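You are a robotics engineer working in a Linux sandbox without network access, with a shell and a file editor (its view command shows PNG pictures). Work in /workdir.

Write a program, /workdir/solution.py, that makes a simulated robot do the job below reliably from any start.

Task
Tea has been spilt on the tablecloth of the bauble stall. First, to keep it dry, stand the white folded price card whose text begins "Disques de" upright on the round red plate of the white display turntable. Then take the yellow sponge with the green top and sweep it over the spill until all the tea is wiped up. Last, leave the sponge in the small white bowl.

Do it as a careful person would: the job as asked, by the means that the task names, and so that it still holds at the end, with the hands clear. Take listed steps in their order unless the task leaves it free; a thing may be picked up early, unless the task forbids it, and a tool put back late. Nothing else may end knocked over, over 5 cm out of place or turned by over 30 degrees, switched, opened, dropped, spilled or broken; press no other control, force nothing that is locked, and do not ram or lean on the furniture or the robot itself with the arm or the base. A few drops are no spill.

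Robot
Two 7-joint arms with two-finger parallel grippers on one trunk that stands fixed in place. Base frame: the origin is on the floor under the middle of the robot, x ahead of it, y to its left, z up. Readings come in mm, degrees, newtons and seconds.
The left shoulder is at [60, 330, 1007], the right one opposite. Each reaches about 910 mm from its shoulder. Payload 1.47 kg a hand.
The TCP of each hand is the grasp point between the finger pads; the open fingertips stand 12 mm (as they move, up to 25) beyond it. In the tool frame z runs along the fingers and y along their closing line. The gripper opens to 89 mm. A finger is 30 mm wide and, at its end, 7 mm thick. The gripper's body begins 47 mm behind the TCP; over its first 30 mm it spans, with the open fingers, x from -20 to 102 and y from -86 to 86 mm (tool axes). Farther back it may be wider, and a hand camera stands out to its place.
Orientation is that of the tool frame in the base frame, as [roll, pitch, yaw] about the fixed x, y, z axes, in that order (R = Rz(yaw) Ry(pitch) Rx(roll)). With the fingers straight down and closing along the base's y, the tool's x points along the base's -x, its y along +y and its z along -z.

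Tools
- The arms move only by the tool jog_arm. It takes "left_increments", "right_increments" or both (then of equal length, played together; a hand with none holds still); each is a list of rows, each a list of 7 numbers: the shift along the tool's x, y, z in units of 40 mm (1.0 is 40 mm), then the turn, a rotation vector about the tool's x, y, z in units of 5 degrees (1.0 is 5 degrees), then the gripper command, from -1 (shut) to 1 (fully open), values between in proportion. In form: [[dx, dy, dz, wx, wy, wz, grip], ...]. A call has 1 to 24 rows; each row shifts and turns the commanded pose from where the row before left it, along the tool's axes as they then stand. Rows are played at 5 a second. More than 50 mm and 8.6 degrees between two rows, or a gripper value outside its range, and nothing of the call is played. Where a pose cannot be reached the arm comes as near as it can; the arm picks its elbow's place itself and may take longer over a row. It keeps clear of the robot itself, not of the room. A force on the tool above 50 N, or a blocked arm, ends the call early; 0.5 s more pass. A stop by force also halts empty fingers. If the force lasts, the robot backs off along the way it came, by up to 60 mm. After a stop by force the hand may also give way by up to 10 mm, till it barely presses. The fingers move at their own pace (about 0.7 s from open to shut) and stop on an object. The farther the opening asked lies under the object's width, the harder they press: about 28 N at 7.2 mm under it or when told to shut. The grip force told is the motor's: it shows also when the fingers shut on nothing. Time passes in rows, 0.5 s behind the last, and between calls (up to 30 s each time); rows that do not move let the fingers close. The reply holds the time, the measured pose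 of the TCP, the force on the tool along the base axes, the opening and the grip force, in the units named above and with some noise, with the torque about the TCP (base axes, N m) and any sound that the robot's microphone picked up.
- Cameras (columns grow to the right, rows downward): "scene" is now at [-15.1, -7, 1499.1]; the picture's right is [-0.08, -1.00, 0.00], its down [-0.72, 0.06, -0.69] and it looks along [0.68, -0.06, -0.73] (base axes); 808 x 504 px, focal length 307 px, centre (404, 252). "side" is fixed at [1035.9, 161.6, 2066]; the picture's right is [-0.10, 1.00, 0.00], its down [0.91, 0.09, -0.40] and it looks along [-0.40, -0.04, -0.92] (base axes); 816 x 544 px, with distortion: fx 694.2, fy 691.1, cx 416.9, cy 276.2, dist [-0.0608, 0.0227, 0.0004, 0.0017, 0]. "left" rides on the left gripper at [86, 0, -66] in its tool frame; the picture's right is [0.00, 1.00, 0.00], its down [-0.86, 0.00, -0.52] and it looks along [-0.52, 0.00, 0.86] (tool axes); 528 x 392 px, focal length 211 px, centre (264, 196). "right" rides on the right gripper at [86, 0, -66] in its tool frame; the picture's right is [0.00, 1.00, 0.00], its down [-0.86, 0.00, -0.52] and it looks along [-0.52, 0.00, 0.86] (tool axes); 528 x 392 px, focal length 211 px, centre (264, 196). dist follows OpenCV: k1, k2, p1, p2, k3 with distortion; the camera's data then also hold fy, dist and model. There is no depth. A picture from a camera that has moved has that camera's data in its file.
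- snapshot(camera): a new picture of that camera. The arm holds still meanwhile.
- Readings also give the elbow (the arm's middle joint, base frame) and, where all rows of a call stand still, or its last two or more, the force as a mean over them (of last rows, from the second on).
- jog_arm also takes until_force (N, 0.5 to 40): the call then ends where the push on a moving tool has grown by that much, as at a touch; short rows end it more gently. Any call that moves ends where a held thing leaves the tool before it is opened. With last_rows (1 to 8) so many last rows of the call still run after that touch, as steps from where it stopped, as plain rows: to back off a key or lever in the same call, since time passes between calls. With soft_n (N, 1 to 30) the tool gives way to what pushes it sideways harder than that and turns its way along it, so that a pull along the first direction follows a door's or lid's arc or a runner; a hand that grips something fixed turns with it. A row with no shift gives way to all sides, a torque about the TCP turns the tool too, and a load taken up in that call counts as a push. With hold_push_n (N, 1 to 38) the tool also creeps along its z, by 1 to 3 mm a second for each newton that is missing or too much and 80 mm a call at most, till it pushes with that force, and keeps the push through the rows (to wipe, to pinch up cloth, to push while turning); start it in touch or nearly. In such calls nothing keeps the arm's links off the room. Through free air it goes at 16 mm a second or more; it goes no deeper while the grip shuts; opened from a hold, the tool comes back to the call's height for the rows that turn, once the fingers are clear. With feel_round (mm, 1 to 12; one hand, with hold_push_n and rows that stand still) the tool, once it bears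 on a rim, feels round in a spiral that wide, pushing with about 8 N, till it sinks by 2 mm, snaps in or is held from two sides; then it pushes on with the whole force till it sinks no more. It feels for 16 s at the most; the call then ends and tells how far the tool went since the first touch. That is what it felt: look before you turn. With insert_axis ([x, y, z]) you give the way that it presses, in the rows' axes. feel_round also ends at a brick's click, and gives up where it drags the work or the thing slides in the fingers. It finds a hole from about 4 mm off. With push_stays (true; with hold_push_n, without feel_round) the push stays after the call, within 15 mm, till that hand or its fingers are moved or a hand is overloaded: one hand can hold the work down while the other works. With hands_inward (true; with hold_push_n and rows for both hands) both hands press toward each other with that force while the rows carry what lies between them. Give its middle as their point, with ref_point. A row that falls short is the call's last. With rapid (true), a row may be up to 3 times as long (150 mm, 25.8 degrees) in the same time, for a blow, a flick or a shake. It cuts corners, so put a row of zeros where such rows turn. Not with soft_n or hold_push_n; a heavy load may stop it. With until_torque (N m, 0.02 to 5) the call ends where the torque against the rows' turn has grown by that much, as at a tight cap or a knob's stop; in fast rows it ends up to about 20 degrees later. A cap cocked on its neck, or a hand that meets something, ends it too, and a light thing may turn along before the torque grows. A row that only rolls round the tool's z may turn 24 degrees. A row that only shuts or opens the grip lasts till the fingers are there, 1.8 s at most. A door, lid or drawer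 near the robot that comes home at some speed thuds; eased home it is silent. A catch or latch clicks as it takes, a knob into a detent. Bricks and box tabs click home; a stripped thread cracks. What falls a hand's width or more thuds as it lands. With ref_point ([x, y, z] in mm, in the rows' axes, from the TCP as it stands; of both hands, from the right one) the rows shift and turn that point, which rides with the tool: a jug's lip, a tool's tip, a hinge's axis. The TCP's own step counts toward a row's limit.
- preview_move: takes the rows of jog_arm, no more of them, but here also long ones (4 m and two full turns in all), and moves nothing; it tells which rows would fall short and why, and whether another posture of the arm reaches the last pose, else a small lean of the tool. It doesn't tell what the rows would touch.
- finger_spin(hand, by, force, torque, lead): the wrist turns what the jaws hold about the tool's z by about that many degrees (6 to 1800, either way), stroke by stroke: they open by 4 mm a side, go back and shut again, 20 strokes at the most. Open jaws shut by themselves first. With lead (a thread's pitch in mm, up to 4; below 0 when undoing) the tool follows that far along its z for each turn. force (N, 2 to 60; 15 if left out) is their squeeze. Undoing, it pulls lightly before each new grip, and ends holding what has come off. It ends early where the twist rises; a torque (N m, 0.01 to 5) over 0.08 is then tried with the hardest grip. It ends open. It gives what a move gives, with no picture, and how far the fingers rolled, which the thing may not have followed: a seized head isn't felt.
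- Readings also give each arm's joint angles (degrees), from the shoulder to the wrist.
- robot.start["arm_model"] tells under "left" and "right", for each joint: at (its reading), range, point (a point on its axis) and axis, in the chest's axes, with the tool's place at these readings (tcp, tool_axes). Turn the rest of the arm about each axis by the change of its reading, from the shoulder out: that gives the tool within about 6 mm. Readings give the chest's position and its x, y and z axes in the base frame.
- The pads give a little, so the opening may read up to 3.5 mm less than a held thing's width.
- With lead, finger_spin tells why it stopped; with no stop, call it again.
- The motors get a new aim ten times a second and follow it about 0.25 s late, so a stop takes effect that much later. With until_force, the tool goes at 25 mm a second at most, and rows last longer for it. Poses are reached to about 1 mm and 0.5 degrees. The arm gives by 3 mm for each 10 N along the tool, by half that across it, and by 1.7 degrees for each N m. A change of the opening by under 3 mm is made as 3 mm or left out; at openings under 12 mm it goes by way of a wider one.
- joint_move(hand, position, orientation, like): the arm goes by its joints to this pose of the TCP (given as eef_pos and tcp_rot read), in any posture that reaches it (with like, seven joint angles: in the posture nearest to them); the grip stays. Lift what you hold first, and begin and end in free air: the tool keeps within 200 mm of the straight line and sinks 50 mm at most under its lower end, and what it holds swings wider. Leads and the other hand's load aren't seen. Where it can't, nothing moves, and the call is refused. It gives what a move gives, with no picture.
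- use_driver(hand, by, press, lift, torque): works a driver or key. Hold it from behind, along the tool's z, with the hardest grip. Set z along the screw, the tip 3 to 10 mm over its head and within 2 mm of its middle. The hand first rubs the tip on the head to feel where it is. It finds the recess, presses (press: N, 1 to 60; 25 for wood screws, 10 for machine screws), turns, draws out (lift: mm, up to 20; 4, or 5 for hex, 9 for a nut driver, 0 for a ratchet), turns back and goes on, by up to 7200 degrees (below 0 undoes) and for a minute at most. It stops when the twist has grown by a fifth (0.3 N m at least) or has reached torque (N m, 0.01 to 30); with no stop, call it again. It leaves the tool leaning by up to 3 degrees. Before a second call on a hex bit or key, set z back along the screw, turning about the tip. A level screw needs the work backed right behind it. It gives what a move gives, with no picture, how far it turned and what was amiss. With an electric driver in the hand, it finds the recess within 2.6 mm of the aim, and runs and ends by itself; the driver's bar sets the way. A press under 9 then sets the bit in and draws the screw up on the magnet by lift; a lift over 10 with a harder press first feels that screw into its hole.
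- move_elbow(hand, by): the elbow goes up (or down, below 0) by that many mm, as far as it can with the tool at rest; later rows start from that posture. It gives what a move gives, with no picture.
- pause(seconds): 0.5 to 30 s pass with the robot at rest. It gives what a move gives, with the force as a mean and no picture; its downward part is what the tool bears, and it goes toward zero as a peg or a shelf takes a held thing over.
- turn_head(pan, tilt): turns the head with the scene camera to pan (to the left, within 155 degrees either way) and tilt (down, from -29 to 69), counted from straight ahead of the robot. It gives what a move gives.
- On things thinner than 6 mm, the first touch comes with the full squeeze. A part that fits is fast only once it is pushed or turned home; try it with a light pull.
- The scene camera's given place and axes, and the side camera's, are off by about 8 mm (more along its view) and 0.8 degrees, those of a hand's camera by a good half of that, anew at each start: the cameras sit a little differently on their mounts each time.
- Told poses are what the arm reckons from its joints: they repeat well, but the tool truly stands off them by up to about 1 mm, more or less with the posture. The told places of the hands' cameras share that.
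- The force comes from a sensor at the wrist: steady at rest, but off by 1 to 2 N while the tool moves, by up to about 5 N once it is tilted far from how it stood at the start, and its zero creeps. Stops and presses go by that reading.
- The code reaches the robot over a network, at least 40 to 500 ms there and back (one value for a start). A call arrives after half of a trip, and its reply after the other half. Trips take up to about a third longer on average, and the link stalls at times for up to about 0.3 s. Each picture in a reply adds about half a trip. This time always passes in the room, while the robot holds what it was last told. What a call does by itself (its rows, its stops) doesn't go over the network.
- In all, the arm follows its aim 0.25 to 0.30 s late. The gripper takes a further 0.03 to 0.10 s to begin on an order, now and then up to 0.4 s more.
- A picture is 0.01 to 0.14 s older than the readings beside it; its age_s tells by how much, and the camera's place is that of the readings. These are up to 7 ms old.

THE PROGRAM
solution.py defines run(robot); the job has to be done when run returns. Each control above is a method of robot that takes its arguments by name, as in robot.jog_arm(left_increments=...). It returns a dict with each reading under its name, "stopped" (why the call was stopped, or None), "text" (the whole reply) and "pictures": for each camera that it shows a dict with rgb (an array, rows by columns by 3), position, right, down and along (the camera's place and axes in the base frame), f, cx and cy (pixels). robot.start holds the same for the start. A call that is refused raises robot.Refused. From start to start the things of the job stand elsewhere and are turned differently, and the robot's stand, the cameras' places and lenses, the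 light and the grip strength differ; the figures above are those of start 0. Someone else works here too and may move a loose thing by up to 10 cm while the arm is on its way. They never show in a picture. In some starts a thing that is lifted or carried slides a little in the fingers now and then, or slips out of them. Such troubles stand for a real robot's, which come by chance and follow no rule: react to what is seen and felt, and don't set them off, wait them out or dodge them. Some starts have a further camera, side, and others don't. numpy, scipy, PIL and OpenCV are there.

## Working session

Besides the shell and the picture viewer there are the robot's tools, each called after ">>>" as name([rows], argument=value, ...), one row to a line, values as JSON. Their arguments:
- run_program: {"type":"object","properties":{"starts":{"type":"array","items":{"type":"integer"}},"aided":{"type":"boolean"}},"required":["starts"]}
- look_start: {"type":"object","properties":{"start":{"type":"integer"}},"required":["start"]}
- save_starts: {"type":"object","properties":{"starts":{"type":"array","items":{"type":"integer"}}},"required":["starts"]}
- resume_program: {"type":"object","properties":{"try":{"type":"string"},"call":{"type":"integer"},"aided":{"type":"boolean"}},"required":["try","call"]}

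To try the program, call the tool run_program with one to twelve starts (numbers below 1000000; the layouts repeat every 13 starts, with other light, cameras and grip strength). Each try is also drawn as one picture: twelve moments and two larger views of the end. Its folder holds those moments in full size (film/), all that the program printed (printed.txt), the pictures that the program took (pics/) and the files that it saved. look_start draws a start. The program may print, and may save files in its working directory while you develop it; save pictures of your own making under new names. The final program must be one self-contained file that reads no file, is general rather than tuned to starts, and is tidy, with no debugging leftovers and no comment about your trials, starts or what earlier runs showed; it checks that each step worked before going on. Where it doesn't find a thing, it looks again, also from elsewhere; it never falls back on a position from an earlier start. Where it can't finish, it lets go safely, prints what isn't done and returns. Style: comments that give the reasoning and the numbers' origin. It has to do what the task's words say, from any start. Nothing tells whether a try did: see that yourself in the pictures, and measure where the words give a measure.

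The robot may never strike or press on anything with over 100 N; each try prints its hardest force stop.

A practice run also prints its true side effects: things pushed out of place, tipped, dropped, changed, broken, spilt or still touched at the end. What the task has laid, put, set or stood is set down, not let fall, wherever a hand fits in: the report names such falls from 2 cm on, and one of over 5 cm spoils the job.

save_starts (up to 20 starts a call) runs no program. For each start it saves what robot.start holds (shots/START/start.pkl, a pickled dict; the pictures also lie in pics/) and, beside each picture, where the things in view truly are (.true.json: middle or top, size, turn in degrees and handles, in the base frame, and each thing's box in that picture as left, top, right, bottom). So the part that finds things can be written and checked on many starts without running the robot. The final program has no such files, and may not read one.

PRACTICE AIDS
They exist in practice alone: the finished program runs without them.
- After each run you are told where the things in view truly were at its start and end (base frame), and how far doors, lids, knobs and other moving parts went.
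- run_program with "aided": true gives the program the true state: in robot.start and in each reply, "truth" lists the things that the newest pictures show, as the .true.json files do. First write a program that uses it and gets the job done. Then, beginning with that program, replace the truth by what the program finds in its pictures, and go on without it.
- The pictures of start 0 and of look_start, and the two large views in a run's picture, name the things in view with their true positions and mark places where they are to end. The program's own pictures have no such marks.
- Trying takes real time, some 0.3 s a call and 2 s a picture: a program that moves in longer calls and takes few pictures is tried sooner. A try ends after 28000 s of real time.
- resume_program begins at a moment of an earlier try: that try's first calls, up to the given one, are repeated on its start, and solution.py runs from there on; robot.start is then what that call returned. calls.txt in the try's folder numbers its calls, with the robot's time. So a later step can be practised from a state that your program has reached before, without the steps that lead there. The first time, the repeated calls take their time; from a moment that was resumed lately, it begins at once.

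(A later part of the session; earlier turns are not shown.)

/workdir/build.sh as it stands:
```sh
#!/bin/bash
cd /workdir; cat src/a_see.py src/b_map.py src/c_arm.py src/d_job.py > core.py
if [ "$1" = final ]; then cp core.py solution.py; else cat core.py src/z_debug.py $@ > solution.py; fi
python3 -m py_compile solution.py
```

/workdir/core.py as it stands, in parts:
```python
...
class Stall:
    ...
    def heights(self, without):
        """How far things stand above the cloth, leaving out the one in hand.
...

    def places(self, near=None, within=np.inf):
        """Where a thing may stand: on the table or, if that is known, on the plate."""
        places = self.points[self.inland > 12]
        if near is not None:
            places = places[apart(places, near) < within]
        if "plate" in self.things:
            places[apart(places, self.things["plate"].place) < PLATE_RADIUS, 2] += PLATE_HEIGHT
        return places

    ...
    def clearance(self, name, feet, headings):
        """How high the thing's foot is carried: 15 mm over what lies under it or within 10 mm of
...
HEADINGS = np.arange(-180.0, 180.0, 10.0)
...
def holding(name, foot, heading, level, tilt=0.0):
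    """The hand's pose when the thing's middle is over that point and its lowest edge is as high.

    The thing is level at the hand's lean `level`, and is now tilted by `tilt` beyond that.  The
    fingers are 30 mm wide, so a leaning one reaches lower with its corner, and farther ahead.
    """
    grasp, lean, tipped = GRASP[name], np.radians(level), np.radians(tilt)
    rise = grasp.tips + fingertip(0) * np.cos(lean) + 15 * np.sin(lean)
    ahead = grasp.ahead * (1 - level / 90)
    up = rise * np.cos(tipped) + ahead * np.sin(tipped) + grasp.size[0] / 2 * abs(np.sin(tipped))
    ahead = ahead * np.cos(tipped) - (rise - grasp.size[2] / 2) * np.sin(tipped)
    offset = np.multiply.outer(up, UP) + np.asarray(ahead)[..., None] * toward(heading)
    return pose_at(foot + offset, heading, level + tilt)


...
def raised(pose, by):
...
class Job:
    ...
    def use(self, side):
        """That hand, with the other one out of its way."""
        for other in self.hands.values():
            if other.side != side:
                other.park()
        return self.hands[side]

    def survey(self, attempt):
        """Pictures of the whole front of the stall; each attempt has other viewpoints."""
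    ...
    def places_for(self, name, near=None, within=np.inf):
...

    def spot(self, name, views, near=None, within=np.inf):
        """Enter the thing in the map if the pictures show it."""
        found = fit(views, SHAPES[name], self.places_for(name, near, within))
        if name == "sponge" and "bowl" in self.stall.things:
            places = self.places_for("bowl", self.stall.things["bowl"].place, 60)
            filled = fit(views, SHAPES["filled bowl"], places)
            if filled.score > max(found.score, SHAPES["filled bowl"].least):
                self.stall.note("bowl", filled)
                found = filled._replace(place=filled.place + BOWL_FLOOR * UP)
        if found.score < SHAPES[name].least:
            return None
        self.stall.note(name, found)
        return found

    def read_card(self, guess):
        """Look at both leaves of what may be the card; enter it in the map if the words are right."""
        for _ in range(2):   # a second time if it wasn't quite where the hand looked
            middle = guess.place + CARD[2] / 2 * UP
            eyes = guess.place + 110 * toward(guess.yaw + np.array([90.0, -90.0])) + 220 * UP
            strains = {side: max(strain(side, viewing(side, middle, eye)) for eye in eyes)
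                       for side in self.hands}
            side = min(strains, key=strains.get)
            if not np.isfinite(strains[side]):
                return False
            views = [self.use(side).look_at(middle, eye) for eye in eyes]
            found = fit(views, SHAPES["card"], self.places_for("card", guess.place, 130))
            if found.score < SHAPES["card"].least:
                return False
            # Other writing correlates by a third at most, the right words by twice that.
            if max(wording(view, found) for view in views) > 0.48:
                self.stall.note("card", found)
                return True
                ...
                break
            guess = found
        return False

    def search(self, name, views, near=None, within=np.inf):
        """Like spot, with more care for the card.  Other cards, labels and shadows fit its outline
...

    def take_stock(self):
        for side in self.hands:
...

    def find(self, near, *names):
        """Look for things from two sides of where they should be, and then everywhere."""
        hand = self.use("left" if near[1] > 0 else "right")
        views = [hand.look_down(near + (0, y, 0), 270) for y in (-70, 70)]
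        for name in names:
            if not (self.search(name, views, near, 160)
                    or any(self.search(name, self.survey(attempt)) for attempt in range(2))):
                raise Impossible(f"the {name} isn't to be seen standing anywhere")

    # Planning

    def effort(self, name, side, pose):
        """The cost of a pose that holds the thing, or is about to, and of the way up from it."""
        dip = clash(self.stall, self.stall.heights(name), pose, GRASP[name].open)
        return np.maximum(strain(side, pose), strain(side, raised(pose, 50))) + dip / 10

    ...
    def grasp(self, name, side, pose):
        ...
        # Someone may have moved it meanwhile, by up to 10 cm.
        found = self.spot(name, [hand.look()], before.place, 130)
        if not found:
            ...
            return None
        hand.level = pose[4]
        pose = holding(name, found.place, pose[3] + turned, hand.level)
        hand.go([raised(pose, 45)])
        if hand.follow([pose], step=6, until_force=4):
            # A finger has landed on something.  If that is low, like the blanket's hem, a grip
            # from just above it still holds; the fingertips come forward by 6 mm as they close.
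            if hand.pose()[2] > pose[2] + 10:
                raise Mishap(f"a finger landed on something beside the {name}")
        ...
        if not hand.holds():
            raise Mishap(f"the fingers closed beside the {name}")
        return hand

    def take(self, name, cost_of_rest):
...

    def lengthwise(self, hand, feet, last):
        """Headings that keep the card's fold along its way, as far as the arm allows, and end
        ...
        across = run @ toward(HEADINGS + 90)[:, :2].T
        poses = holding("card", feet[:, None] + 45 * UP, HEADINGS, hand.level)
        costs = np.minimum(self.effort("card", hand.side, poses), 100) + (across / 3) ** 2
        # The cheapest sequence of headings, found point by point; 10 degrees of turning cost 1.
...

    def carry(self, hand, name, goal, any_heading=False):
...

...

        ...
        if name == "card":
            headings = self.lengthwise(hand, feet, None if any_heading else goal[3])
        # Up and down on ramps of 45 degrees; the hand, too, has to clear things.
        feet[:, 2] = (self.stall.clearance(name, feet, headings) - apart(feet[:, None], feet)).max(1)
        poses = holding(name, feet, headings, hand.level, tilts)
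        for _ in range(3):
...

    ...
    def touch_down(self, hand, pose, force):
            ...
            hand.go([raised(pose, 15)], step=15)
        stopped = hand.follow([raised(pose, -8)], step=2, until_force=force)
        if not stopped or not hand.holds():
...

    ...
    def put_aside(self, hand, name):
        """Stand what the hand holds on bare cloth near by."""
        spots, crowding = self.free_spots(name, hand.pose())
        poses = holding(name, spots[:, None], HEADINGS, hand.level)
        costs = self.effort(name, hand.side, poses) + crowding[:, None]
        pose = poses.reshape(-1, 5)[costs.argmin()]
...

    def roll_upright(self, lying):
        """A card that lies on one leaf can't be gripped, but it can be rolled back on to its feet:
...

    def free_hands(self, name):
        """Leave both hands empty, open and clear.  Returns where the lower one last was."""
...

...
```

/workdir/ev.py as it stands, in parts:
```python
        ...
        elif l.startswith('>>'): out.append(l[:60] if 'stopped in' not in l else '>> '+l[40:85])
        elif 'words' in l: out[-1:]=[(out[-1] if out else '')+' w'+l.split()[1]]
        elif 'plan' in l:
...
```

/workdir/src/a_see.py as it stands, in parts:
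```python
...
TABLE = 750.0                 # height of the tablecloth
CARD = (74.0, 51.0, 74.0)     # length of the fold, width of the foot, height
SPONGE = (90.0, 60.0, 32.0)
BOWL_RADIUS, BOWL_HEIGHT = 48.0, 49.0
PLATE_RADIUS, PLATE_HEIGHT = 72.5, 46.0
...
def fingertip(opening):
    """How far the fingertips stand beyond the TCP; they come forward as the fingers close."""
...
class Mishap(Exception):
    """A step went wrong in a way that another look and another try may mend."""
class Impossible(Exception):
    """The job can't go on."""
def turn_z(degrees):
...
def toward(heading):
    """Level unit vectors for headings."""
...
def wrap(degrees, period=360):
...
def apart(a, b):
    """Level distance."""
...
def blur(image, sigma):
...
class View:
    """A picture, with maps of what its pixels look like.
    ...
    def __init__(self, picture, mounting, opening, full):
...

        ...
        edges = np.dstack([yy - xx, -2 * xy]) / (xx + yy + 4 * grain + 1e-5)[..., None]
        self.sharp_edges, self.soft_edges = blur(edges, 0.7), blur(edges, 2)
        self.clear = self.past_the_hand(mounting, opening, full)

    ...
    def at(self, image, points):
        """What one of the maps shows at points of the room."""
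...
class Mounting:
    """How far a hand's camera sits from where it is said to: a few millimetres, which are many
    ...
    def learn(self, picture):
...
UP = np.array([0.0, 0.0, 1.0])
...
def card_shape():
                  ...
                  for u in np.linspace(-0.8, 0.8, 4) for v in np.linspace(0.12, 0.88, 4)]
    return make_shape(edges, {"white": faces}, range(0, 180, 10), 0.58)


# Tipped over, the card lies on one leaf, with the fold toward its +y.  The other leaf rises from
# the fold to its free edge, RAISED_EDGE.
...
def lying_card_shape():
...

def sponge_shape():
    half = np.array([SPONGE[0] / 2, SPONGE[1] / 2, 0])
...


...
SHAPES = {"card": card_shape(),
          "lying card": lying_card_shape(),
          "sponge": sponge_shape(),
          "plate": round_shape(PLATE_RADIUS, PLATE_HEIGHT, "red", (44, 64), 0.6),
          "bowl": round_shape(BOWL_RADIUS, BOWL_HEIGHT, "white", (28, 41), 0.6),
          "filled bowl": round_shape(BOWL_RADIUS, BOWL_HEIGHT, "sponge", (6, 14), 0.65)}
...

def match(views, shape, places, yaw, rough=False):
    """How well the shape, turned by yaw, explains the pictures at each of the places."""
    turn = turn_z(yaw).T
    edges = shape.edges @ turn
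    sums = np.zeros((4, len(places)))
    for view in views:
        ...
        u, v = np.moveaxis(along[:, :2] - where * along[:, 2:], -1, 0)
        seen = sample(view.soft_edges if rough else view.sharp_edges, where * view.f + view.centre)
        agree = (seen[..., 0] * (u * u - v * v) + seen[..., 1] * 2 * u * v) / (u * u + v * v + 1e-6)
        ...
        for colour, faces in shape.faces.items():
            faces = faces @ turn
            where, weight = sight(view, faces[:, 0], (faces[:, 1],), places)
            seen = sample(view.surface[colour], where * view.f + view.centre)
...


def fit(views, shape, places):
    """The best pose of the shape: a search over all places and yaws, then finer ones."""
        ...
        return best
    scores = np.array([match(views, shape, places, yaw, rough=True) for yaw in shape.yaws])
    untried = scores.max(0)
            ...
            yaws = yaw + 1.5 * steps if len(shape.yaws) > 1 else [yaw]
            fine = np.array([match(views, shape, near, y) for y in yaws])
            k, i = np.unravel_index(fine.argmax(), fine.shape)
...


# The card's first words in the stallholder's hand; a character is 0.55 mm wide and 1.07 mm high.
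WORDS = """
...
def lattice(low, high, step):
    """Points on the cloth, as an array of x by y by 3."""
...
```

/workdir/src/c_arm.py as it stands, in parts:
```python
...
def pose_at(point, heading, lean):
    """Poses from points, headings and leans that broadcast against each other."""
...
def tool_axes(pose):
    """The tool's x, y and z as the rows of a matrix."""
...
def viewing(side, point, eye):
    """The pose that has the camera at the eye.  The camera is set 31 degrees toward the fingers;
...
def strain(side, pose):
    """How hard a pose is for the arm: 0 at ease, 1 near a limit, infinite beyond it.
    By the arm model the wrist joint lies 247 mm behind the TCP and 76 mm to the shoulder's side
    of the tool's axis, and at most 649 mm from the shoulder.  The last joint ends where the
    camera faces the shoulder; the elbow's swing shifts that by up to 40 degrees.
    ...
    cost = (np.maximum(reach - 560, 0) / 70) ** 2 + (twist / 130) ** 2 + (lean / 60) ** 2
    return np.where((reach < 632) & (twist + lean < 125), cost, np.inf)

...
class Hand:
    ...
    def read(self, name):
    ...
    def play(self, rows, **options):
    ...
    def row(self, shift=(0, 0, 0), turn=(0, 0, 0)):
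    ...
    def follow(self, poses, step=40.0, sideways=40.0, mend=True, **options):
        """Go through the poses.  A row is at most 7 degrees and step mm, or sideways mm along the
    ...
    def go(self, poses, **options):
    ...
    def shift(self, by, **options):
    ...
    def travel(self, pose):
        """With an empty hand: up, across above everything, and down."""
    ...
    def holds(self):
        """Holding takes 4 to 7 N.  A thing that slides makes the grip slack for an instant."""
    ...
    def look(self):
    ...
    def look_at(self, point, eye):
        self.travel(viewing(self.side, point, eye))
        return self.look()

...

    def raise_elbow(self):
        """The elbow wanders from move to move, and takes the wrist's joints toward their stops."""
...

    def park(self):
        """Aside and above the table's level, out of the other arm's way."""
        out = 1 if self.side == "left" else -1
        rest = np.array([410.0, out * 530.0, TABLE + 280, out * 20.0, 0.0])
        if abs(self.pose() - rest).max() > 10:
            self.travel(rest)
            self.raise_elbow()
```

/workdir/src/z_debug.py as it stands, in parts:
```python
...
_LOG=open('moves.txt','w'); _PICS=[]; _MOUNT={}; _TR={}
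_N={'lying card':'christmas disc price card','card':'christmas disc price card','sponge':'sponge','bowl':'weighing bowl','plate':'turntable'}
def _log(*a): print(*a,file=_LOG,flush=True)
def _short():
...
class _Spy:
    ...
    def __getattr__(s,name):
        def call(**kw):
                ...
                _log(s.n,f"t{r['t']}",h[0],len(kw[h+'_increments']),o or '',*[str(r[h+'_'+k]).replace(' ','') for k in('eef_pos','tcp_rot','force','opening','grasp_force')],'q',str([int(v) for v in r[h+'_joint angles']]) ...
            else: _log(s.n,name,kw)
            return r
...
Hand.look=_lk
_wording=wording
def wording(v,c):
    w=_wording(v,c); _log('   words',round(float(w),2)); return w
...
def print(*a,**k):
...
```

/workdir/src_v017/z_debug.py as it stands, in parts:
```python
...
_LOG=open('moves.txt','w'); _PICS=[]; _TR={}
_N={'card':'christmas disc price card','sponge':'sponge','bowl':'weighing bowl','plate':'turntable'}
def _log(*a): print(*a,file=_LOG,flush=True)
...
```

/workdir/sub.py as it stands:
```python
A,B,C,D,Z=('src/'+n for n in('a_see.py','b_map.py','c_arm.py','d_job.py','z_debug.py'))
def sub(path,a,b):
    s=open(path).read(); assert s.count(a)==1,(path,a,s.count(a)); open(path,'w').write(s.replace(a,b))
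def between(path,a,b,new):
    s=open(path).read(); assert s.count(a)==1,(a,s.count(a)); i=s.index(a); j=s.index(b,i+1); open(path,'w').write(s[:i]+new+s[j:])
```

View /workdir/view/m1.png

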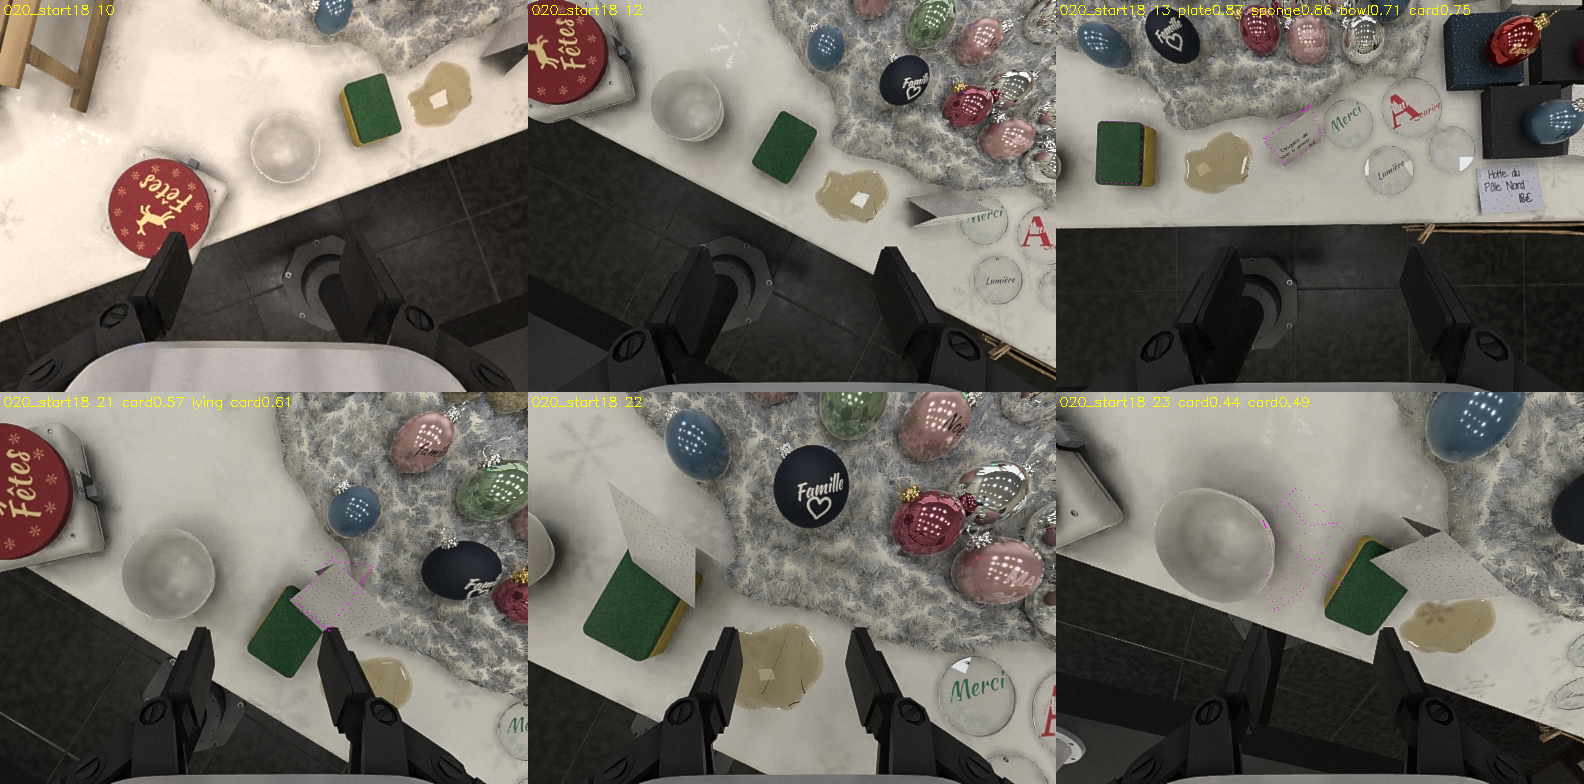

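```bash
cd /workdir; python3 - <<'E'
from sub import *
between(A,"# Tipped over, the card lies","def sponge_shape","")
sub(A,'''          "lying card": lying_card_shape(),
''','')
sub(A,'''CARD = (74.0, 51.0, 74.0)     # length of the fold, width of the foot, height
''','''CARD = (74.0, 51.0, 74.0)     # length of the fold, width of the foot, height
LEAF = np.hypot(CARD[1] / 2, CARD[2])
''')
sub(A,'''def match(views, shape, places, yaw, rough=False):
    """How well the shape, turned by yaw, explains the pictures at each of the places."""
    turn = turn_z(yaw).T
    edges = shape.edges @ turn
''','''def match(views, shape, places, turn, softness=0):
    """How well the shape, turned by that matrix, explains the pictures at each of the places."""
    edges = shape.edges @ turn.T
''')
sub(A,"faces = faces @ turn\n","faces = faces @ turn.T\n")
sub(A,"view.soft_edges if rough else view.sharp_edges","view.edges[softness]")
sub(A,"self.sharp_edges, self.soft_edges = blur(edges, 0.7), blur(edges, 2)","self.edges = blur(edges, 0.7), blur(edges, 2), 2 * blur(edges, 4)   # ever softer")
sub(A,"match(views, shape, places, yaw, rough=True)","match(views, shape, places, turn_z(yaw), 1)")
sub(A,"match(views, shape, near, y)","match(views, shape, near, turn_z(y))")
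sub(A,'''# The card's first words''','''def fit_tumbled(views, spots):
    """The best pose of a card that may lie any way over those spots: (score, middle, turn)."""
    shape, middle = SHAPES["card"], CARD[2] / 2 * UP
    places = (spots[:, None] + np.arange(12, 90, 8)[:, None] * UP).reshape(-1, 3)
    white = np.mean([view.at(blur(view.surface["white"], 6), places) for view in views], 0)
    places = places[np.argsort(-white)[:800]]
    guesses = []
    for turn in Rotation.random(1500, random_state=0).as_matrix():   # about 12 degrees apart
        lowest = places[:, 2] + ((shape.edges[:, 0] - middle) @ turn[2]).min() - TABLE
        resting = places[(lowest > -5) & (lowest < 55)]
        if len(resting):
            scores = match(views, shape, resting - turn @ middle, turn, 2)
            guesses.append((scores.max(), resting[scores.argmax()], turn))
    guesses.sort(key=lambda guess: -guess[0])
    shifts = np.mgrid[-1:2, -1:2, -1:2].reshape(3, -1).T
    for keep, softness, step in ((40, 2, 3), (20, 1, 2), (10, 1, 1), (5, 0, 1), (3, 0, 0.5)):
        nudges = Rotation.from_rotvec(1.5 * step * shifts[abs(shifts).sum(1) < 2], degrees=True)
        climbed = []
        for _, place, turn in guesses[:keep]:
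            for _ in range(4):
                near, turns = place + step * shifts, nudges.as_matrix() @ turn
                scores = np.array([match(views, shape, near - t @ middle, t, softness) for t in turns])
                k, i = np.unravel_index(scores.argmax(), scores.shape)
                place, turn = near[i], turns[k]
            climbed.append((scores.max(), place, turn))
        guesses = sorted(climbed, key=lambda guess: -guess[0])
    return guesses[0] if guesses else (0.0, None, None)


# The card's first words''')
E
./build.sh; export OMP_NUM_THREADS=1 OPENBLAS_NUM_THREADS=1; cat > t22.py <<'E'
import pickle,time,os,numpy as np,core as S
np.set_printoptions(precision=2,suppress=True,linewidth=150)
def load(r):
    L=pickle.load(open(f'runs/{r}/log.pkl','rb')); f=f'runs/{r}/mount.pkl'
    if not os.path.exists(f):
        M={h:S.Mounting() for h in('left','right')}
        for e in L: M[e['hand']].learn(e['pic'])
        pickle.dump({h:m.error for h,m in M.items()},open(f,'wb'))
    return L,pickle.load(open(f,'rb'))
if __name__=='__main__':
  for r,sets in(('020_start18',[(20,21),(20,21,22,23)]),('017_start18',[(11,12,13,14)]),('017_start19',[(19,20),(19,20,21,22)]),('017_start20',[(15,16),(15,16,17,18)]),('017_start22',[(8,9),(8,9,10,11)])):
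    L,M=load(r); print(r,M)
    for pr in sets:
        V=[S.View(L[i]['pic'],M[L[i]['hand']],62,False) for i in pr]; t=L[pr[1]]['truth']['christmas disc price card']
        c=np.array(t['centre']); P=S.lattice(c[:2]-130,c[:2]+170,8).reshape(-1,3); t0=time.time()
        s,m,R=S.fit_tumbled(V,P)
        print('  ',len(V),c,t['yaw'],t['tilt'],f'{s:.2f}',m,np.degrees(np.arctan2(R[1,0],R[0,0])).round(),np.degrees(np.arccos(R[2,2])).round(),R[2],round(time.time()-t0,1))
E
python3 t22.py
```

```text
020_start18 {'left': array([ -0.52,   0.74, -16.07,   0.17,   0.29,   0.44]), 'right': array([-2.63, -6.64, -4.75,  0.34, -0.49,  0.31])}
   2 [653. -66. 810.] 78.0 19 0.69 [587.  67. 822.] 170.0 41.0 [ 0.24 -0.62  0.75] 14.4
   4 [653. -66. 810.] 78.0 19 0.89 [654.5 -65.5 808.5] 78.0 20.0 [-0.03  0.34  0.94] 18.3
017_start18 {'left': array([ -2.31,   2.02, -15.96,   0.11,   0.2 ,   0.55]), 'right': array([-3.09, -4.65, -4.33, -0.06, -0.61,  0.23])}
   4 [578. 297. 833.] -12.0 0 0.94 [577.5 298.  834. ] 169.0 2.0 [ 0.03 -0.    1.  ] 24.7
017_start19 {'left': array([-2.36, -1.43,  5.25, -0.28,  0.49, -0.2 ]), 'right': array([-0.16,  1.95, -1.52,  0.2 ,  0.07,  0.29])}
   2 [581. 373. 762.] -173.0 109 0.92 [582.5 373.  762.5] 7.0 108.0 [ 0.02  0.95 -0.31] 11.9
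   4 [581. 373. 762.] -173.0 109 0.98 [582.  372.5 762.5] -173.0 108.0 [ 0.   -0.95 -0.31] 17.8
017_start20 {'left': array([-0.26,  2.59, -1.1 , -0.07,  0.1 ,  0.03]), 'right': array([ 0.74, -2.45,  5.2 , -0.18,  0.13, -0.15])}
   2 [653. 171. 762.] -10.0 109 0.82 [653.5 170.5 762.5] 170.0 108.0 [-0.01  0.95 -0.31] 9.8
   4 [653. 171. 762.] -10.0 109 0.86 [653.  170.5 763. ] 170.0 108.0 [-0.01  0.95 -0.31] 15.6
017_start22 {'left': array([-0.5 , -4.58,  1.01, -0.26, -0.13,  0.12]), 'right': array([ 1.38,  0.98,  1.46, -0.18, -0.18, -0.22])}
   2 [597. 211. 762.] -19.0 109 0.75 [706.  179.  794.5] -40.0 89.0 [0.11 0.99 0.01] 10.9
   4 [597. 211. 762.] -19.0 109 0.98 [598.5 211.5 763. ] -19.0 108.0 [ 0.01 -0.95 -0.31] 17.2
```

```bash
cd /workdir; python3 - <<'E'
from sub import *
between(D,'    def search(self','    def take_stock','''    def search(self, name, views):
        """Spot a thing anywhere on the stall.  Other cards, labels and shadows fit the card's
        outline too, so its words are read."""
        if name != "card":
            return bool(self.spot(name, views))
        places = self.places_for(name)
        for _ in range(3):
            guess = fit(views, SHAPES[name], places)
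            if guess.score < 0.5:
                break
            if self.read_card(guess):
                return True
            places = places[apart(places, guess.place) > 60]
        return False

''')
between(D,'    def find(self','    # Planning','''    def find(self, near, *names):
        """Look for things from two sides of where they should be, then from four, then everywhere."""
        hand = self.use("left" if near[1] > 0 else "right")
        point, views = np.append(near[:2], TABLE + 30), []
        for eyes in ([(-45, -85), (-45, 85)], [(65, 0), (-110, 0)]):
            if names:
                views += [hand.look_at(point, point + (x, y, 240)) for x, y in eyes]
                names = [name for name in names if not self.spot(name, views, near, 180)]
        for name in names:
            if name == "card":
                self.right_card(views, near)
            if not any(self.search(name, self.survey(attempt)) for attempt in range(2)):
                raise Impossible(f"the {name} isn't to be seen anywhere")

''')
sub(D,'''        hand.level = pose[4]
        pose = holding(name, found.place, pose[3] + turned, hand.level)
        hand.go([raised(pose, 45)])
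''','''        hand.level = pose[4]
        self.close_on(hand, name, holding(name, found.place, pose[3] + turned, hand.level))
        return hand

    def close_on(self, hand, name, pose):
        hand.go([raised(pose, 45)])
''')
sub(D,'''            raise Mishap(f"the fingers closed beside the {name}")
        return hand
''','''            raise Mishap(f"the fingers closed beside the {name}")
''')
sub(D,"+ 15 * np.sin(lean)","+ 15 * abs(np.sin(lean))")
sub(D,"def lengthwise(self, hand, feet, last):","def lengthwise(self, hand, feet, tilts, last):")
sub(D,"HEADINGS, hand.level)\n        costs = np.minimum(","HEADINGS, hand.level, tilts[:, None])\n        costs = np.minimum(")
sub(D,"self.lengthwise(hand, feet, None","self.lengthwise(hand, feet, tilts, None")
sub(D,'''        feet[:, 2] = (self.stall.clearance(name, feet, headings) - apart(feet[:, None], feet)).max(1)
''','''        heights = self.stall.clearance(name, feet, headings)
        heights[0] = max(heights[0], here[2])
        feet[:, 2] = (heights - apart(feet[:, None], feet)).max(1)
''')
sub(D,"raised(pose, -8)","raised(pose, -12)")
sub(D,'''        poses = holding(name, spots[:, None], HEADINGS, hand.level)
''','''        # The lean is kept within what the table allows; a card left 30 degrees off drops on its feet.
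        tilt = np.clip(hand.level, 0, 62) - hand.level
        poses = holding(name, spots[:, None], HEADINGS, hand.level, tilt)
''')
between(D,'    def roll_upright(self','    def free_hands(self','''    def right_card(self, views, near):
        """If the pictures show the card lying or leaning, put it on its feet and look again."""
        score, middle, turn = fit_tumbled(views, self.stall.places(near, 200, every=2))
        if score < 0.72:
            return
        if abs(turn[2, 1]) > 0.55:   # over by a third of a right angle, it can't right itself
            self.roll_upright(middle, turn)
        elif turn[2, 2] > -0.3:
            self.lift_upright(middle, turn)
        else:
            raise Impossible("the card is stuck upside down")
        raise Mishap("the card had tumbled")

    def choose(self, options):
        """The hand and the pose of the cheapest of some (cost, side, pose)."""
        cost, side, pose = min(options, key=lambda option: option[0])
        if not np.isfinite(cost):
            raise Impossible("the card has tumbled out of reach")
        return self.use(side), pose

    def roll_upright(self, middle, turn):
        """A card that lies on one leaf can't be gripped, but it can be rolled back on to its feet:
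        the fingertips press on the raised foot and draw it over the other one."""
        feet = [middle + turn @ (0, y, -CARD[2] / 2) for y in (-CARD[1] / 2, CARD[1] / 2)]
        pivot, edge = sorted(feet, key=lambda foot: foot[2])
        across = np.degrees(np.arctan2(turn[0, 0], -turn[1, 0]))
        outward = toward(across) * np.sign((pivot - middle) @ toward(across))
        start = np.arctan2((edge - pivot) @ outward, (edge - pivot)[2])
        # The tips overlap the leaf by 8 of their 30 mm; from 17 mm on they would hold it down.
        angles = np.append(start, np.linspace(max(start, 0.45), 1.25, 6))[:, None]
        arc = (pivot + (CARD[1] * np.sin(angles) + 7) * outward
               + (CARD[1] * np.cos(angles) + fingertip(30)) * UP)
        hand, arc = self.choose([(strain(side, poses).max(), side, poses) for side in self.hands
                                 for poses in pose_at(arc, wrap(across + np.array([[0], [180]])), 0.0)])
        hand.opening = 30.0
        hand.travel(raised(arc[0], 30))
        if start < 0.3:   # until the edge is past the top, only friction draws it along
            hand.follow([raised(arc[0], 3)], step=5, until_force=3)
            hand.play([hand.row()] * 16, hold_push_n=3)
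            if hand.pose()[2] < arc[0, 2] - 10:
                raise Mishap("the fingers missed the card's edge")
            draw = CARD[1] * (0.3 - np.sin(start)) * tool_axes(arc[0]) @ outward
            hand.play([hand.row(draw / 24)] * 24, hold_push_n=3)
        hand.follow(arc[1:], step=2, until_force=4)
        hand.shift(60 * UP, step=15)

    def lift_upright(self, middle, turn):
        """Take a card that leans on something, or stands on its end, and stand it on bare cloth."""
        middle = middle + 12 * turn[2, 0] * turn[:, 0]   # toward the fold's higher end
        along, options = np.degrees(np.arctan2(-turn[0, 1], turn[1, 1])), []
        for heading in (along, wrap(along + 180)):
            slope = np.arctan2(turn[:, 2] @ toward(heading), turn[2, 2])
            foot = middle - (CARD[2] * np.cos(slope) + CARD[0] * abs(np.sin(slope))) / 2 * UP
            for level in np.degrees(slope) + np.arange(-15, 65, 5):
                pose = holding("card", foot, heading, level, -np.degrees(slope))
                options += [(self.effort("card", side, pose) + ((level - 20) / 50) ** 2, side,
                             (pose, level)) for side in self.hands if -25 < level < 92]
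        hand, (pose, level) = self.choose(options)
        hand.opening, hand.level = 80.0, level
        hand.travel(raised(pose, 70))
        self.close_on(hand, "card", pose)
        hand.shift(15 * UP, step=5)
        self.put_aside(hand, "card")

''')
sub(D,'''                other.park()
        return self.hands[side]''','''                other.park()
        if self.hands[side].wound_up() and not self.hands[side].holds():
            self.hands[side].park()
        return self.hands[side]''')
sub(D,'''    def spot(self, name, views, near=None, within=np.inf):''','''    def spot(self, name, views, near=None, within=np.inf, leeway=0.0):''')
sub(D,'''        if found.score < SHAPES[name].least:
            return None''','''        if found.score < SHAPES[name].least - leeway:
            return None''')
sub(D,"self.spot(name, [hand.look()], before.place, 130)","self.spot(name, [hand.look()], before.place, 130, leeway=0.1)")
sub(D,'''            if found.score < SHAPES["card"].least:
                return False''','''            if found.score < 0.6:
                return False''')
sub(A,'range(0, 180, 10), 0.58)','range(0, 180, 10), 0.72)')
sub(B,'''    def places(self, near=None, within=np.inf):''','''    def places(self, near=None, within=np.inf, every=1):''')
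sub(B,"places = self.points[self.inland > 12]","places = self.points[::every, ::every][self.inland[::every, ::every] > 12]")
sub(A,'''    places = (spots[:, None] + np.arange(12, 90, 8)[:, None] * UP).reshape(-1, 3)''','''    places = (spots[:, None] * (1, 1, 0) + (TABLE + np.arange(12, 90, 8))[:, None] * UP).reshape(-1, 3)''')
between(C,'    def raise_elbow','@@@' if 0 else '    def park','''    def wound_up(self):
        """The elbow wanders from move to move, and takes joints 1, 3 and 5 toward their stops."""
        return np.abs(self.read("joint angles")[:5:2]).max() > 115

''')
s=open(C).read(); i=s.index('    def park')
open(C,'w').write(s[:i]+'''    def park(self):
        """Aside and above the table's level, out of the other arm's way, in an easy posture."""
        out = 1 if self.side == "left" else -1
        rest = np.array([410.0, out * 530.0, TABLE + 280, out * 20.0, 0.0])
        if abs(self.pose() - rest).max() > 10:
            with suppress(Mishap):   # a joint at its stop: the move by joints below gets it there
                self.shift((rest[2] - self.pose()[2]) * UP)
                self.go([rest])
            self.readings = self.robot.joint_move(
                hand=self.side, position=rest[:3].tolist(), like=[0, -17, -20, 120, 0, 75, 0],
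                orientation=Rotation.from_matrix(tool_axes(rest).T).as_euler("xyz", True).tolist())
''')
sub(C,"(reach < 632) & (twist","(reach > 235) & (reach < 632) & (twist")
sub(C,"and at most 649 mm from the shoulder.","and 220 to 649 mm from the shoulder.")
sub(C,'''        self.travel(viewing(self.side, point, eye))
        return self.look()''','''        """A picture from that eye, or from higher up where the arm can't fold tightly enough."""
        poses = np.array([viewing(self.side, point, eye + up * UP) for up in (0, 30, 60, 90, 120)])
        self.travel(poses[np.isfinite(strain(self.side, poses)).argmax()])
        return self.look()''')
sub(Z,"_N={'lying card':'christmas disc price card','card':","_N={'card':")
sub(Z,"_wording=wording\n","_ft=fit_tumbled\ndef fit_tumbled(v,p):\n    r=_ft(v,p); _log('   tumbled',round(r[0],2),r[1],r[2][2].round(2),_short()); return r\n_wording=wording\n")
sub(Z,"else: _log(s.n,name,kw)","elif name=='joint_move': _log(s.n,f\"t{r['t']}\",name,kw['hand'],r[kw['hand']+'_joint angles'],r['stopped'])\n            else: _log(s.n,name,kw)")
s=open('ev.py').read().replace("elif 'words' in l","elif 'tumbled' in l: out.append(l[:150])\n        elif 'words' in l");open('ev.py','w').write(s)
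E
./build.sh
```

```text
(no output)
```

>>> run_program(starts=[18,20,22], aided=true)

```text
start 18: the program ran to its end; ended at 159 s after 78 calls; force stops 0; side effects: sponge was laid on the spill, not wiped over it; picture: runs/021_start18/film.png
truly, at the start (base frame, mm): christmas disc price card middle [617.0, -298.0, 787.0], turned -56.0 degrees; turntable top [561.0, 309.0, 796.0], turned 44.0 degrees; sponge middle [594.0, -43.0, 766.0]; weighing bowl middle [580.0, 106.0, 774.0], turned -8.0 degrees; turntable plate middle [561.0, 309.0, 792.0], turned to 0.0 degrees (shut 0.0, open 360.0); display turntable middle [561.0, 309.0, 768.0], turned 44.0 degrees; turntable switch middle [613.0, 245.0, 767.0], slid to 0.0 (shut 0.0, open 14.0); acrylic disc middle [567.0, -453.0, 751.0], turned -60.0 degrees; acrylic disc middle [644.0, -387.0, 751.0], turned -52.0 degrees; bauble middle [741.0, -147.0, 814.0], turned -27.0 degrees; wooden peg middle [463.0, -513.0, 746.0], turned -90.0 degrees; bauble cap middle [757.0, -115.0, 823.0], turned -27.0 degrees; bauble middle [753.0, -323.0, 790.0], turned -33.0 degrees
truly, at the end (base frame, mm): christmas disc price card middle [617.0, -298.0, 787.0], turned -56.0 degrees; turntable top [561.0, 309.0, 796.0], turned 44.0 degrees; sponge middle [594.0, -43.0, 766.0]; weighing bowl middle [580.0, 106.0, 774.0], turned -8.0 degrees; acrylic disc middle [567.0, -453.0, 751.0], turned -60.0 degrees; wooden peg middle [463.0, -513.0, 746.0], turned -90.0 degrees; acrylic disc middle [644.0, -387.0, 751.0], turned -52.0 degrees; acrylic disc middle [669.0, -491.0, 751.0], turned -62.0 degrees; acrylic disc middle [600.0, -556.0, 751.0], turned -70.0 degrees; bauble middle [753.0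, -323.0, 790.0], turned -33.0 degrees; bauble middle [754.0, -403.0, 789.0], turned -36.0 degrees; bauble cap middle [773.0, -293.0, 797.0], turned -33.0 degrees; bauble cap middle [776.0, -373.0, 795.0], turned -36.0 degrees; bauble middle [770.0, -253.0, 787.0], turned -32.0 degrees; turntable plate middle [561.0, 309.0, 792.0], turned to 0.0 degrees (shut 0.0, open 360.0); bauble middle [741.0, -147.0, 814.0], turned -27.0 degrees
truly, parts that move: turntable plate turns from 0 (shut) to 360 (open) degrees: 0 at the start, 0 to 0 on the way, 0 at the end; turntable switch slides from 0 (shut) to 14 (open) mm: 0 at the start, 0 to 0 on the way, 0 at the end
Stopped: not found: card. Not done: stand the card on the turntable; wipe up the tea; leave the sponge in the bowl; see that the card still stands.

start 20: the program ran to its end; ended at 214 s after 91 calls; force stops 0; side effects: sponge was laid on the spill, not wiped over it; picture: runs/021_start20/film.png
truly, at the start (base frame, mm): christmas disc price card middle [554.0, -313.0, 787.0], turned 74.0 degrees; turntable top [632.0, 407.0, 796.0], turned -145.0 degrees; sponge middle [621.0, -41.0, 766.0]; weighing bowl middle [555.0, 166.0, 774.0], turned -93.0 degrees; bauble middle [741.0, -147.0, 814.0], turned -27.0 degrees; turntable plate middle [632.0, 407.0, 792.0], turned to 0.0 degrees (shut 0.0, open 360.0); bauble cap middle [757.0, -115.0, 823.0], turned -27.0 degrees; display turntable middle [632.0, 407.0, 768.0], turned -145.0 degrees; turntable switch middle [591.0, 478.0, 767.0], slid to 0.0 (shut 0.0, open 14.0); acrylic disc middle [644.0, -387.0, 751.0], turned -52.0 degrees; bauble middle [749.0, -30.0, 786.0], turned -25.0 degrees; bauble middle [770.0, -253.0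, 787.0], turned -32.0 degrees; acrylic disc middle [567.0, -453.0, 751.0], turned -60.0 degrees; bauble cap middle [788.0, -223.0, 794.0], turned -32.0 degrees; bauble middle [753.0, -323.0, 790.0], turned -33.0 degrees; bauble cap middle [773.0, -293.0, 797.0], turned -33.0 degrees
truly, at the end (base frame, mm): christmas disc price card middle [554.0, -313.0, 787.0], turned 74.0 degrees; turntable top [632.0, 407.0, 796.0], turned -145.0 degrees; sponge middle [621.0, -41.0, 766.0]; weighing bowl middle [555.0, 166.0, 774.0], turned -93.0 degrees; turntable plate middle [632.0, 407.0, 792.0], turned to 0.0 degrees (shut 0.0, open 360.0); display turntable middle [632.0, 407.0, 768.0], turned -145.0 degrees; turntable switch middle [591.0, 478.0, 767.0], slid to 0.0 (shut 0.0, open 14.0); wooden peg middle [463.0, -513.0, 746.0], turned -90.0 degrees; eighteen euro price card middle [535.0, -648.0, 753.0], turned -86.0 degrees; acrylic disc middle [567.0, -453.0, 751.0], turned -60.0 degrees; acrylic disc middle [600.0, -556.0, 751.0], turned -70.0 degrees; bauble cap middle [643.0, -680.0, 830.0], turned -56.0 degrees; bauble middle [629.0, -672.0, 797.0], turned -56.0 degrees; speckled card stand middle [639.0, -660.0, 761.0], turned -89.0 degrees; acrylic disc middle [669.0, -491.0, 751.0], turned -62.0 degrees; acrylic disc middle [644.0, -387.0, 751.0], turned -52.0 degrees
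truly, parts that move: turntable plate turns from 0 (shut) to 360 (open) degrees: 0 at the start, 0 to 0 on the way, 0 at the end; turntable switch slides from 0 (shut) to 14 (open) mm: 0 at the start, 0 to 0 on the way, 0 at the end; cash box key turns from 0 (shut) to 90 (open) degrees: 0 at the start, 0 to 0 on the way, 0 at the end
Stopped: not found: card. Not done: stand the card on the turntable; wipe up the tea; leave the sponge in the bowl; see that the card still stands.

start 22: the program ran to its end; ended at 167 s after 75 calls; force stops 0; side effects: sponge was laid on the spill, not wiped over it; picture: runs/021_start22/film.png
truly, at the start (base frame, mm): christmas disc price card middle [527.0, -251.0, 787.0], turned -81.0 degrees; turntable top [560.0, 397.0, 796.0], turned -85.0 degrees; sponge middle [618.0, -11.0, 766.0]; weighing bowl middle [720.0, 179.0, 774.0], turned -38.0 degrees; turntable plate middle [560.0, 397.0, 792.0], turned to 0.0 degrees (shut 0.0, open 360.0); turntable switch middle [478.0, 397.0, 767.0], slid to 0.0 (shut 0.0, open 14.0); display turntable middle [560.0, 397.0, 768.0], turned -85.0 degrees; bauble middle [741.0, -97.0, 814.0], turned -27.0 degrees; bauble cap middle [757.0, -65.0, 823.0], turned -27.0 degrees; acrylic disc middle [644.0, -337.0, 751.0], turned -52.0 degrees; bauble cap middle [764.0, 51.0, 795.0], turned -25.0 degrees; bauble middle [749.0, 20.0, 786.0], turned -25.0 degrees; acrylic disc middle [567.0, -403.0, 751.0], turned -60.0 degrees; bauble middle [770.0, -203.0, 787.0], turned -32.0 degrees; bauble cap middle [788.0, -173.0, 794.0], turned -32.0 degrees; bauble middle [753.0, -273.0, 790.0], turned -33.0 degrees
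truly, at the end (base frame, mm): christmas disc price card middle [527.0, -251.0, 787.0], turned -81.0 degrees; turntable top [560.0, 397.0, 796.0], turned -85.0 degrees; sponge middle [618.0, -11.0, 766.0]; weighing bowl middle [720.0, 179.0, 774.0], turned -38.0 degrees; eighteen euro price card middle [535.0, -598.0, 753.0], turned -86.0 degrees; bauble cap middle [643.0, -630.0, 830.0], turned -56.0 degrees; bauble middle [629.0, -622.0, 797.0], turned -56.0 degrees; bauble middle [630.0, -739.0, 797.0], turned -64.0 degrees; speckled card stand middle [639.0, -610.0, 761.0], turned -89.0 degrees; dotted card stand middle [636.0, -732.0, 761.0], turned -95.0 degrees; wooden peg middle [463.0, -463.0, 746.0], turned -90.0 degrees; acrylic disc middle [600.0, -506.0, 751.0], turned -70.0 degrees; wooden peg middle [470.0, -867.0, 769.0], turned -90.0 degrees; bauble middle [737.0, -703.0, 797.0], turned -66.0 degrees; bauble cap middle [749.0, -581.0, 831.0], turned -60.0 degrees; turntable switch middle [478.0, 397.0, 767.0], slid to 0.0 (shut 0.0, open 14.0)
truly, parts that move: turntable plate turns from 0 (shut) to 360 (open) degrees: 0 at the start, 0 to 0 on the way, 0 at the end; turntable switch slides from 0 (shut) to 14 (open) mm: 0 at the start, 0 to 0 on the way, 0 at the end
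Stopped: not found: card. Not done: stand the card on the turntable; wipe up the tea; leave the sponge in the bowl; see that the card still stands.
```

```bash
cd /workdir; grep -E 'fit|words|mount|joint_m' runs/021_start22/moves.txt | head -44 | cut -c1-130; grep -E 'mount' runs/021_start18/moves.txt | sed -n '5p;10p;14,16p'; grep -E 'mount' runs/021_start20/moves.txt | sed -n '5p;10p;14,16p'
```

```text
4 t10.4 joint_move left [-4.8, -16.0, -22.1, 121.8, -6.1, 73.1, -4.4] None
   mounting right 1 0 [0. 0. 0. 0. 0. 0.]
   mounting right 2 12 [0. 0. 0. 0. 0. 0.]
   mounting right 3 83 [ 0.91  0.6   2.22 -0.2  -0.04 -0.04]
   mounting right 4 134 [ 0.89  0.93  0.62 -0.13 -0.05 -0.17]
   mounting right 5 258 [ 1.76  1.27 -0.54 -0.16  0.02 -0.14]
18 t41.5 joint_move right [-5.0, -15.8, -21.8, 121.7, -6.2, 73.1, -4.3] None
   mounting left 1 0 [0. 0. 0. 0. 0. 0.]
   mounting left 2 27 [ 0.01 -0.58 -7.73  0.06  5.04 -1.67]
   mounting left 3 82 [  9.17 -16.12  39.69  -3.47   2.    -7.38]
   mounting left 4 145 [ 33.66 -42.32 122.29  -2.32   1.19  -7.79]
   mounting left 5 298 [ 32.38 -42.33 116.85  -1.95   1.18  -7.5 ]
   mounting left 6 642 [-0.82 -4.57  1.16 -0.22 -0.18  0.1 ]
   mounting left 7 950 [-0.97 -5.44  1.72 -0.13 -0.21  0.17]
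35 t69.8 joint_move left [-4.4, -16.2, -22.3, 122.0, -6.6, 72.9, -3.8] None
   mounting right 6 416 [ 1.87  1.41 -0.01 -0.22  0.01 -0.1 ]
   mounting right 7 723 [ 1.74  1.51 -0.22 -0.22 -0.01 -0.07]
   fit plate 4 1.14 [562.  396.5 750. ] 0.0 err [ 2.  -0.5] 0.1s
   fit sponge 4 1.14 [618.5 -10.5 750. ] 28.5 err [0.5 0.5] 0.3s
   fit bowl 4 1.04 [721.  179.5 750. ] 0.0 err [1.  0.5] 0.3s
   fit card 4 0.81 [ 527.5 -250.5  750. ] 98.5 err [0.5 0.5] -0.5 4.0s
   fit card 4 0.49 [ 603. -488.  750.] 34.5 err [  76. -237.] -64.5 3.8s
42 t91.3 joint_move right [-6.1, -15.6, -20.9, 121.6, -5.9, 73.1, -4.4] None
   mounting left 8 1329 [-0.98 -5.19  1.85 -0.18 -0.19  0.16]
   mounting left 9 1765 [-0.96 -5.15  1.77 -0.19 -0.19  0.15]
49 t102.0 joint_move left [-7.5, -15.9, -19.6, 122.0, -5.7, 72.7, -4.9] None
   mounting right 8 999 [ 1.66  1.48 -0.16 -0.21 -0.01 -0.09]
   mounting right 9 1552 [ 1.68  1.44 -0.06 -0.2   0.01 -0.08]
   fit card 4 0.89 [ 527.5 -250.   750. ] 98.5 err [0.5 1. ] -0.5 4.8s
   fit card 4 0.64 [ 851.5 -537.   750. ] 98.5 err [ 324.5 -286. ] -0.5 4.6s
   fit card 4 0.50 [507.  270.5 750. ] 91.5 err [-20.  521.5] -7.5 4.4s
56 t128.1 joint_move right [-6.8, -15.6, -20.2, 121.5, -5.6, 73.3, -4.7] None
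   mounting left 10 2321 [-0.94 -5.21  1.85 -0.18 -0.19  0.16]
   mounting left 11 2952 [-0.99 -5.33  1.95 -0.16 -0.19  0.17]
63 t139.4 joint_move left [-6.8, -15.6, -20.3, 121.6, -5.7, 73.2, -4.8] None
   mounting right 10 1891 [ 1.74  1.51 -0.05 -0.22  0.01 -0.09]
   mounting right 11 2401 [ 1.73  1.56  0.07 -0.22  0.   -0.09]
   fit card 4 0.86 [ 527.5 -250.5  750. ] 99.2 err [0.5 0.5] 0.2 2.8s
   fit card 4 0.57 [ 530. -575.  750.] 7.8 err [   3. -324.] 88.8 2.8s
   mounting right 12 2879 [ 1.63  1.53  0.18 -0.22 -0.   -0.1 ]
   mounting right 13 3171 [ 1.57  1.53 -0.06 -0.22 -0.01 -0.1 ]
   fit card 2 0.49 [ 531.  -568.5  750. ] 6.2 err [   4.  -317.5] 87.2 0.2s
   fit card 4 0.49 [ 598.  -497.5  750. ] -4.5 err [  71.  -246.5] 76.5 2.8s
   mounting right 5 187 [ 0.25  0.03 -2.19 -1.02 -0.23  0.36]
   mounting left 5 220 [ -1.59   0.41 -14.9    0.33   0.22   0.21]
   mounting right 7 689 [-1.46 -4.   -6.04 -0.11 -0.29  0.29]
   mounting left 8 1140 [ -0.65   1.9  -15.45   0.04   0.33   0.47]
   mounting left 9 1528 [ -0.8    1.73 -15.43   0.06   0.31   0.45]
   mounting right 5 149 [-0.05 31.87 -3.55 -5.8  -0.25 -0.79]
   mounting left 5 335 [ 1.64  8.37 -6.43 -0.87  0.33 -0.11]
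   mounting right 7 529 [ 0.56 -3.73  3.9  -0.05  0.19 -0.09]
   mounting right 8 543 [ 0.4  -4.64  4.41  0.09  0.17 -0.11]
   mounting right 9 585 [ 0.42 -4.64  4.32  0.09  0.17 -0.11]
```

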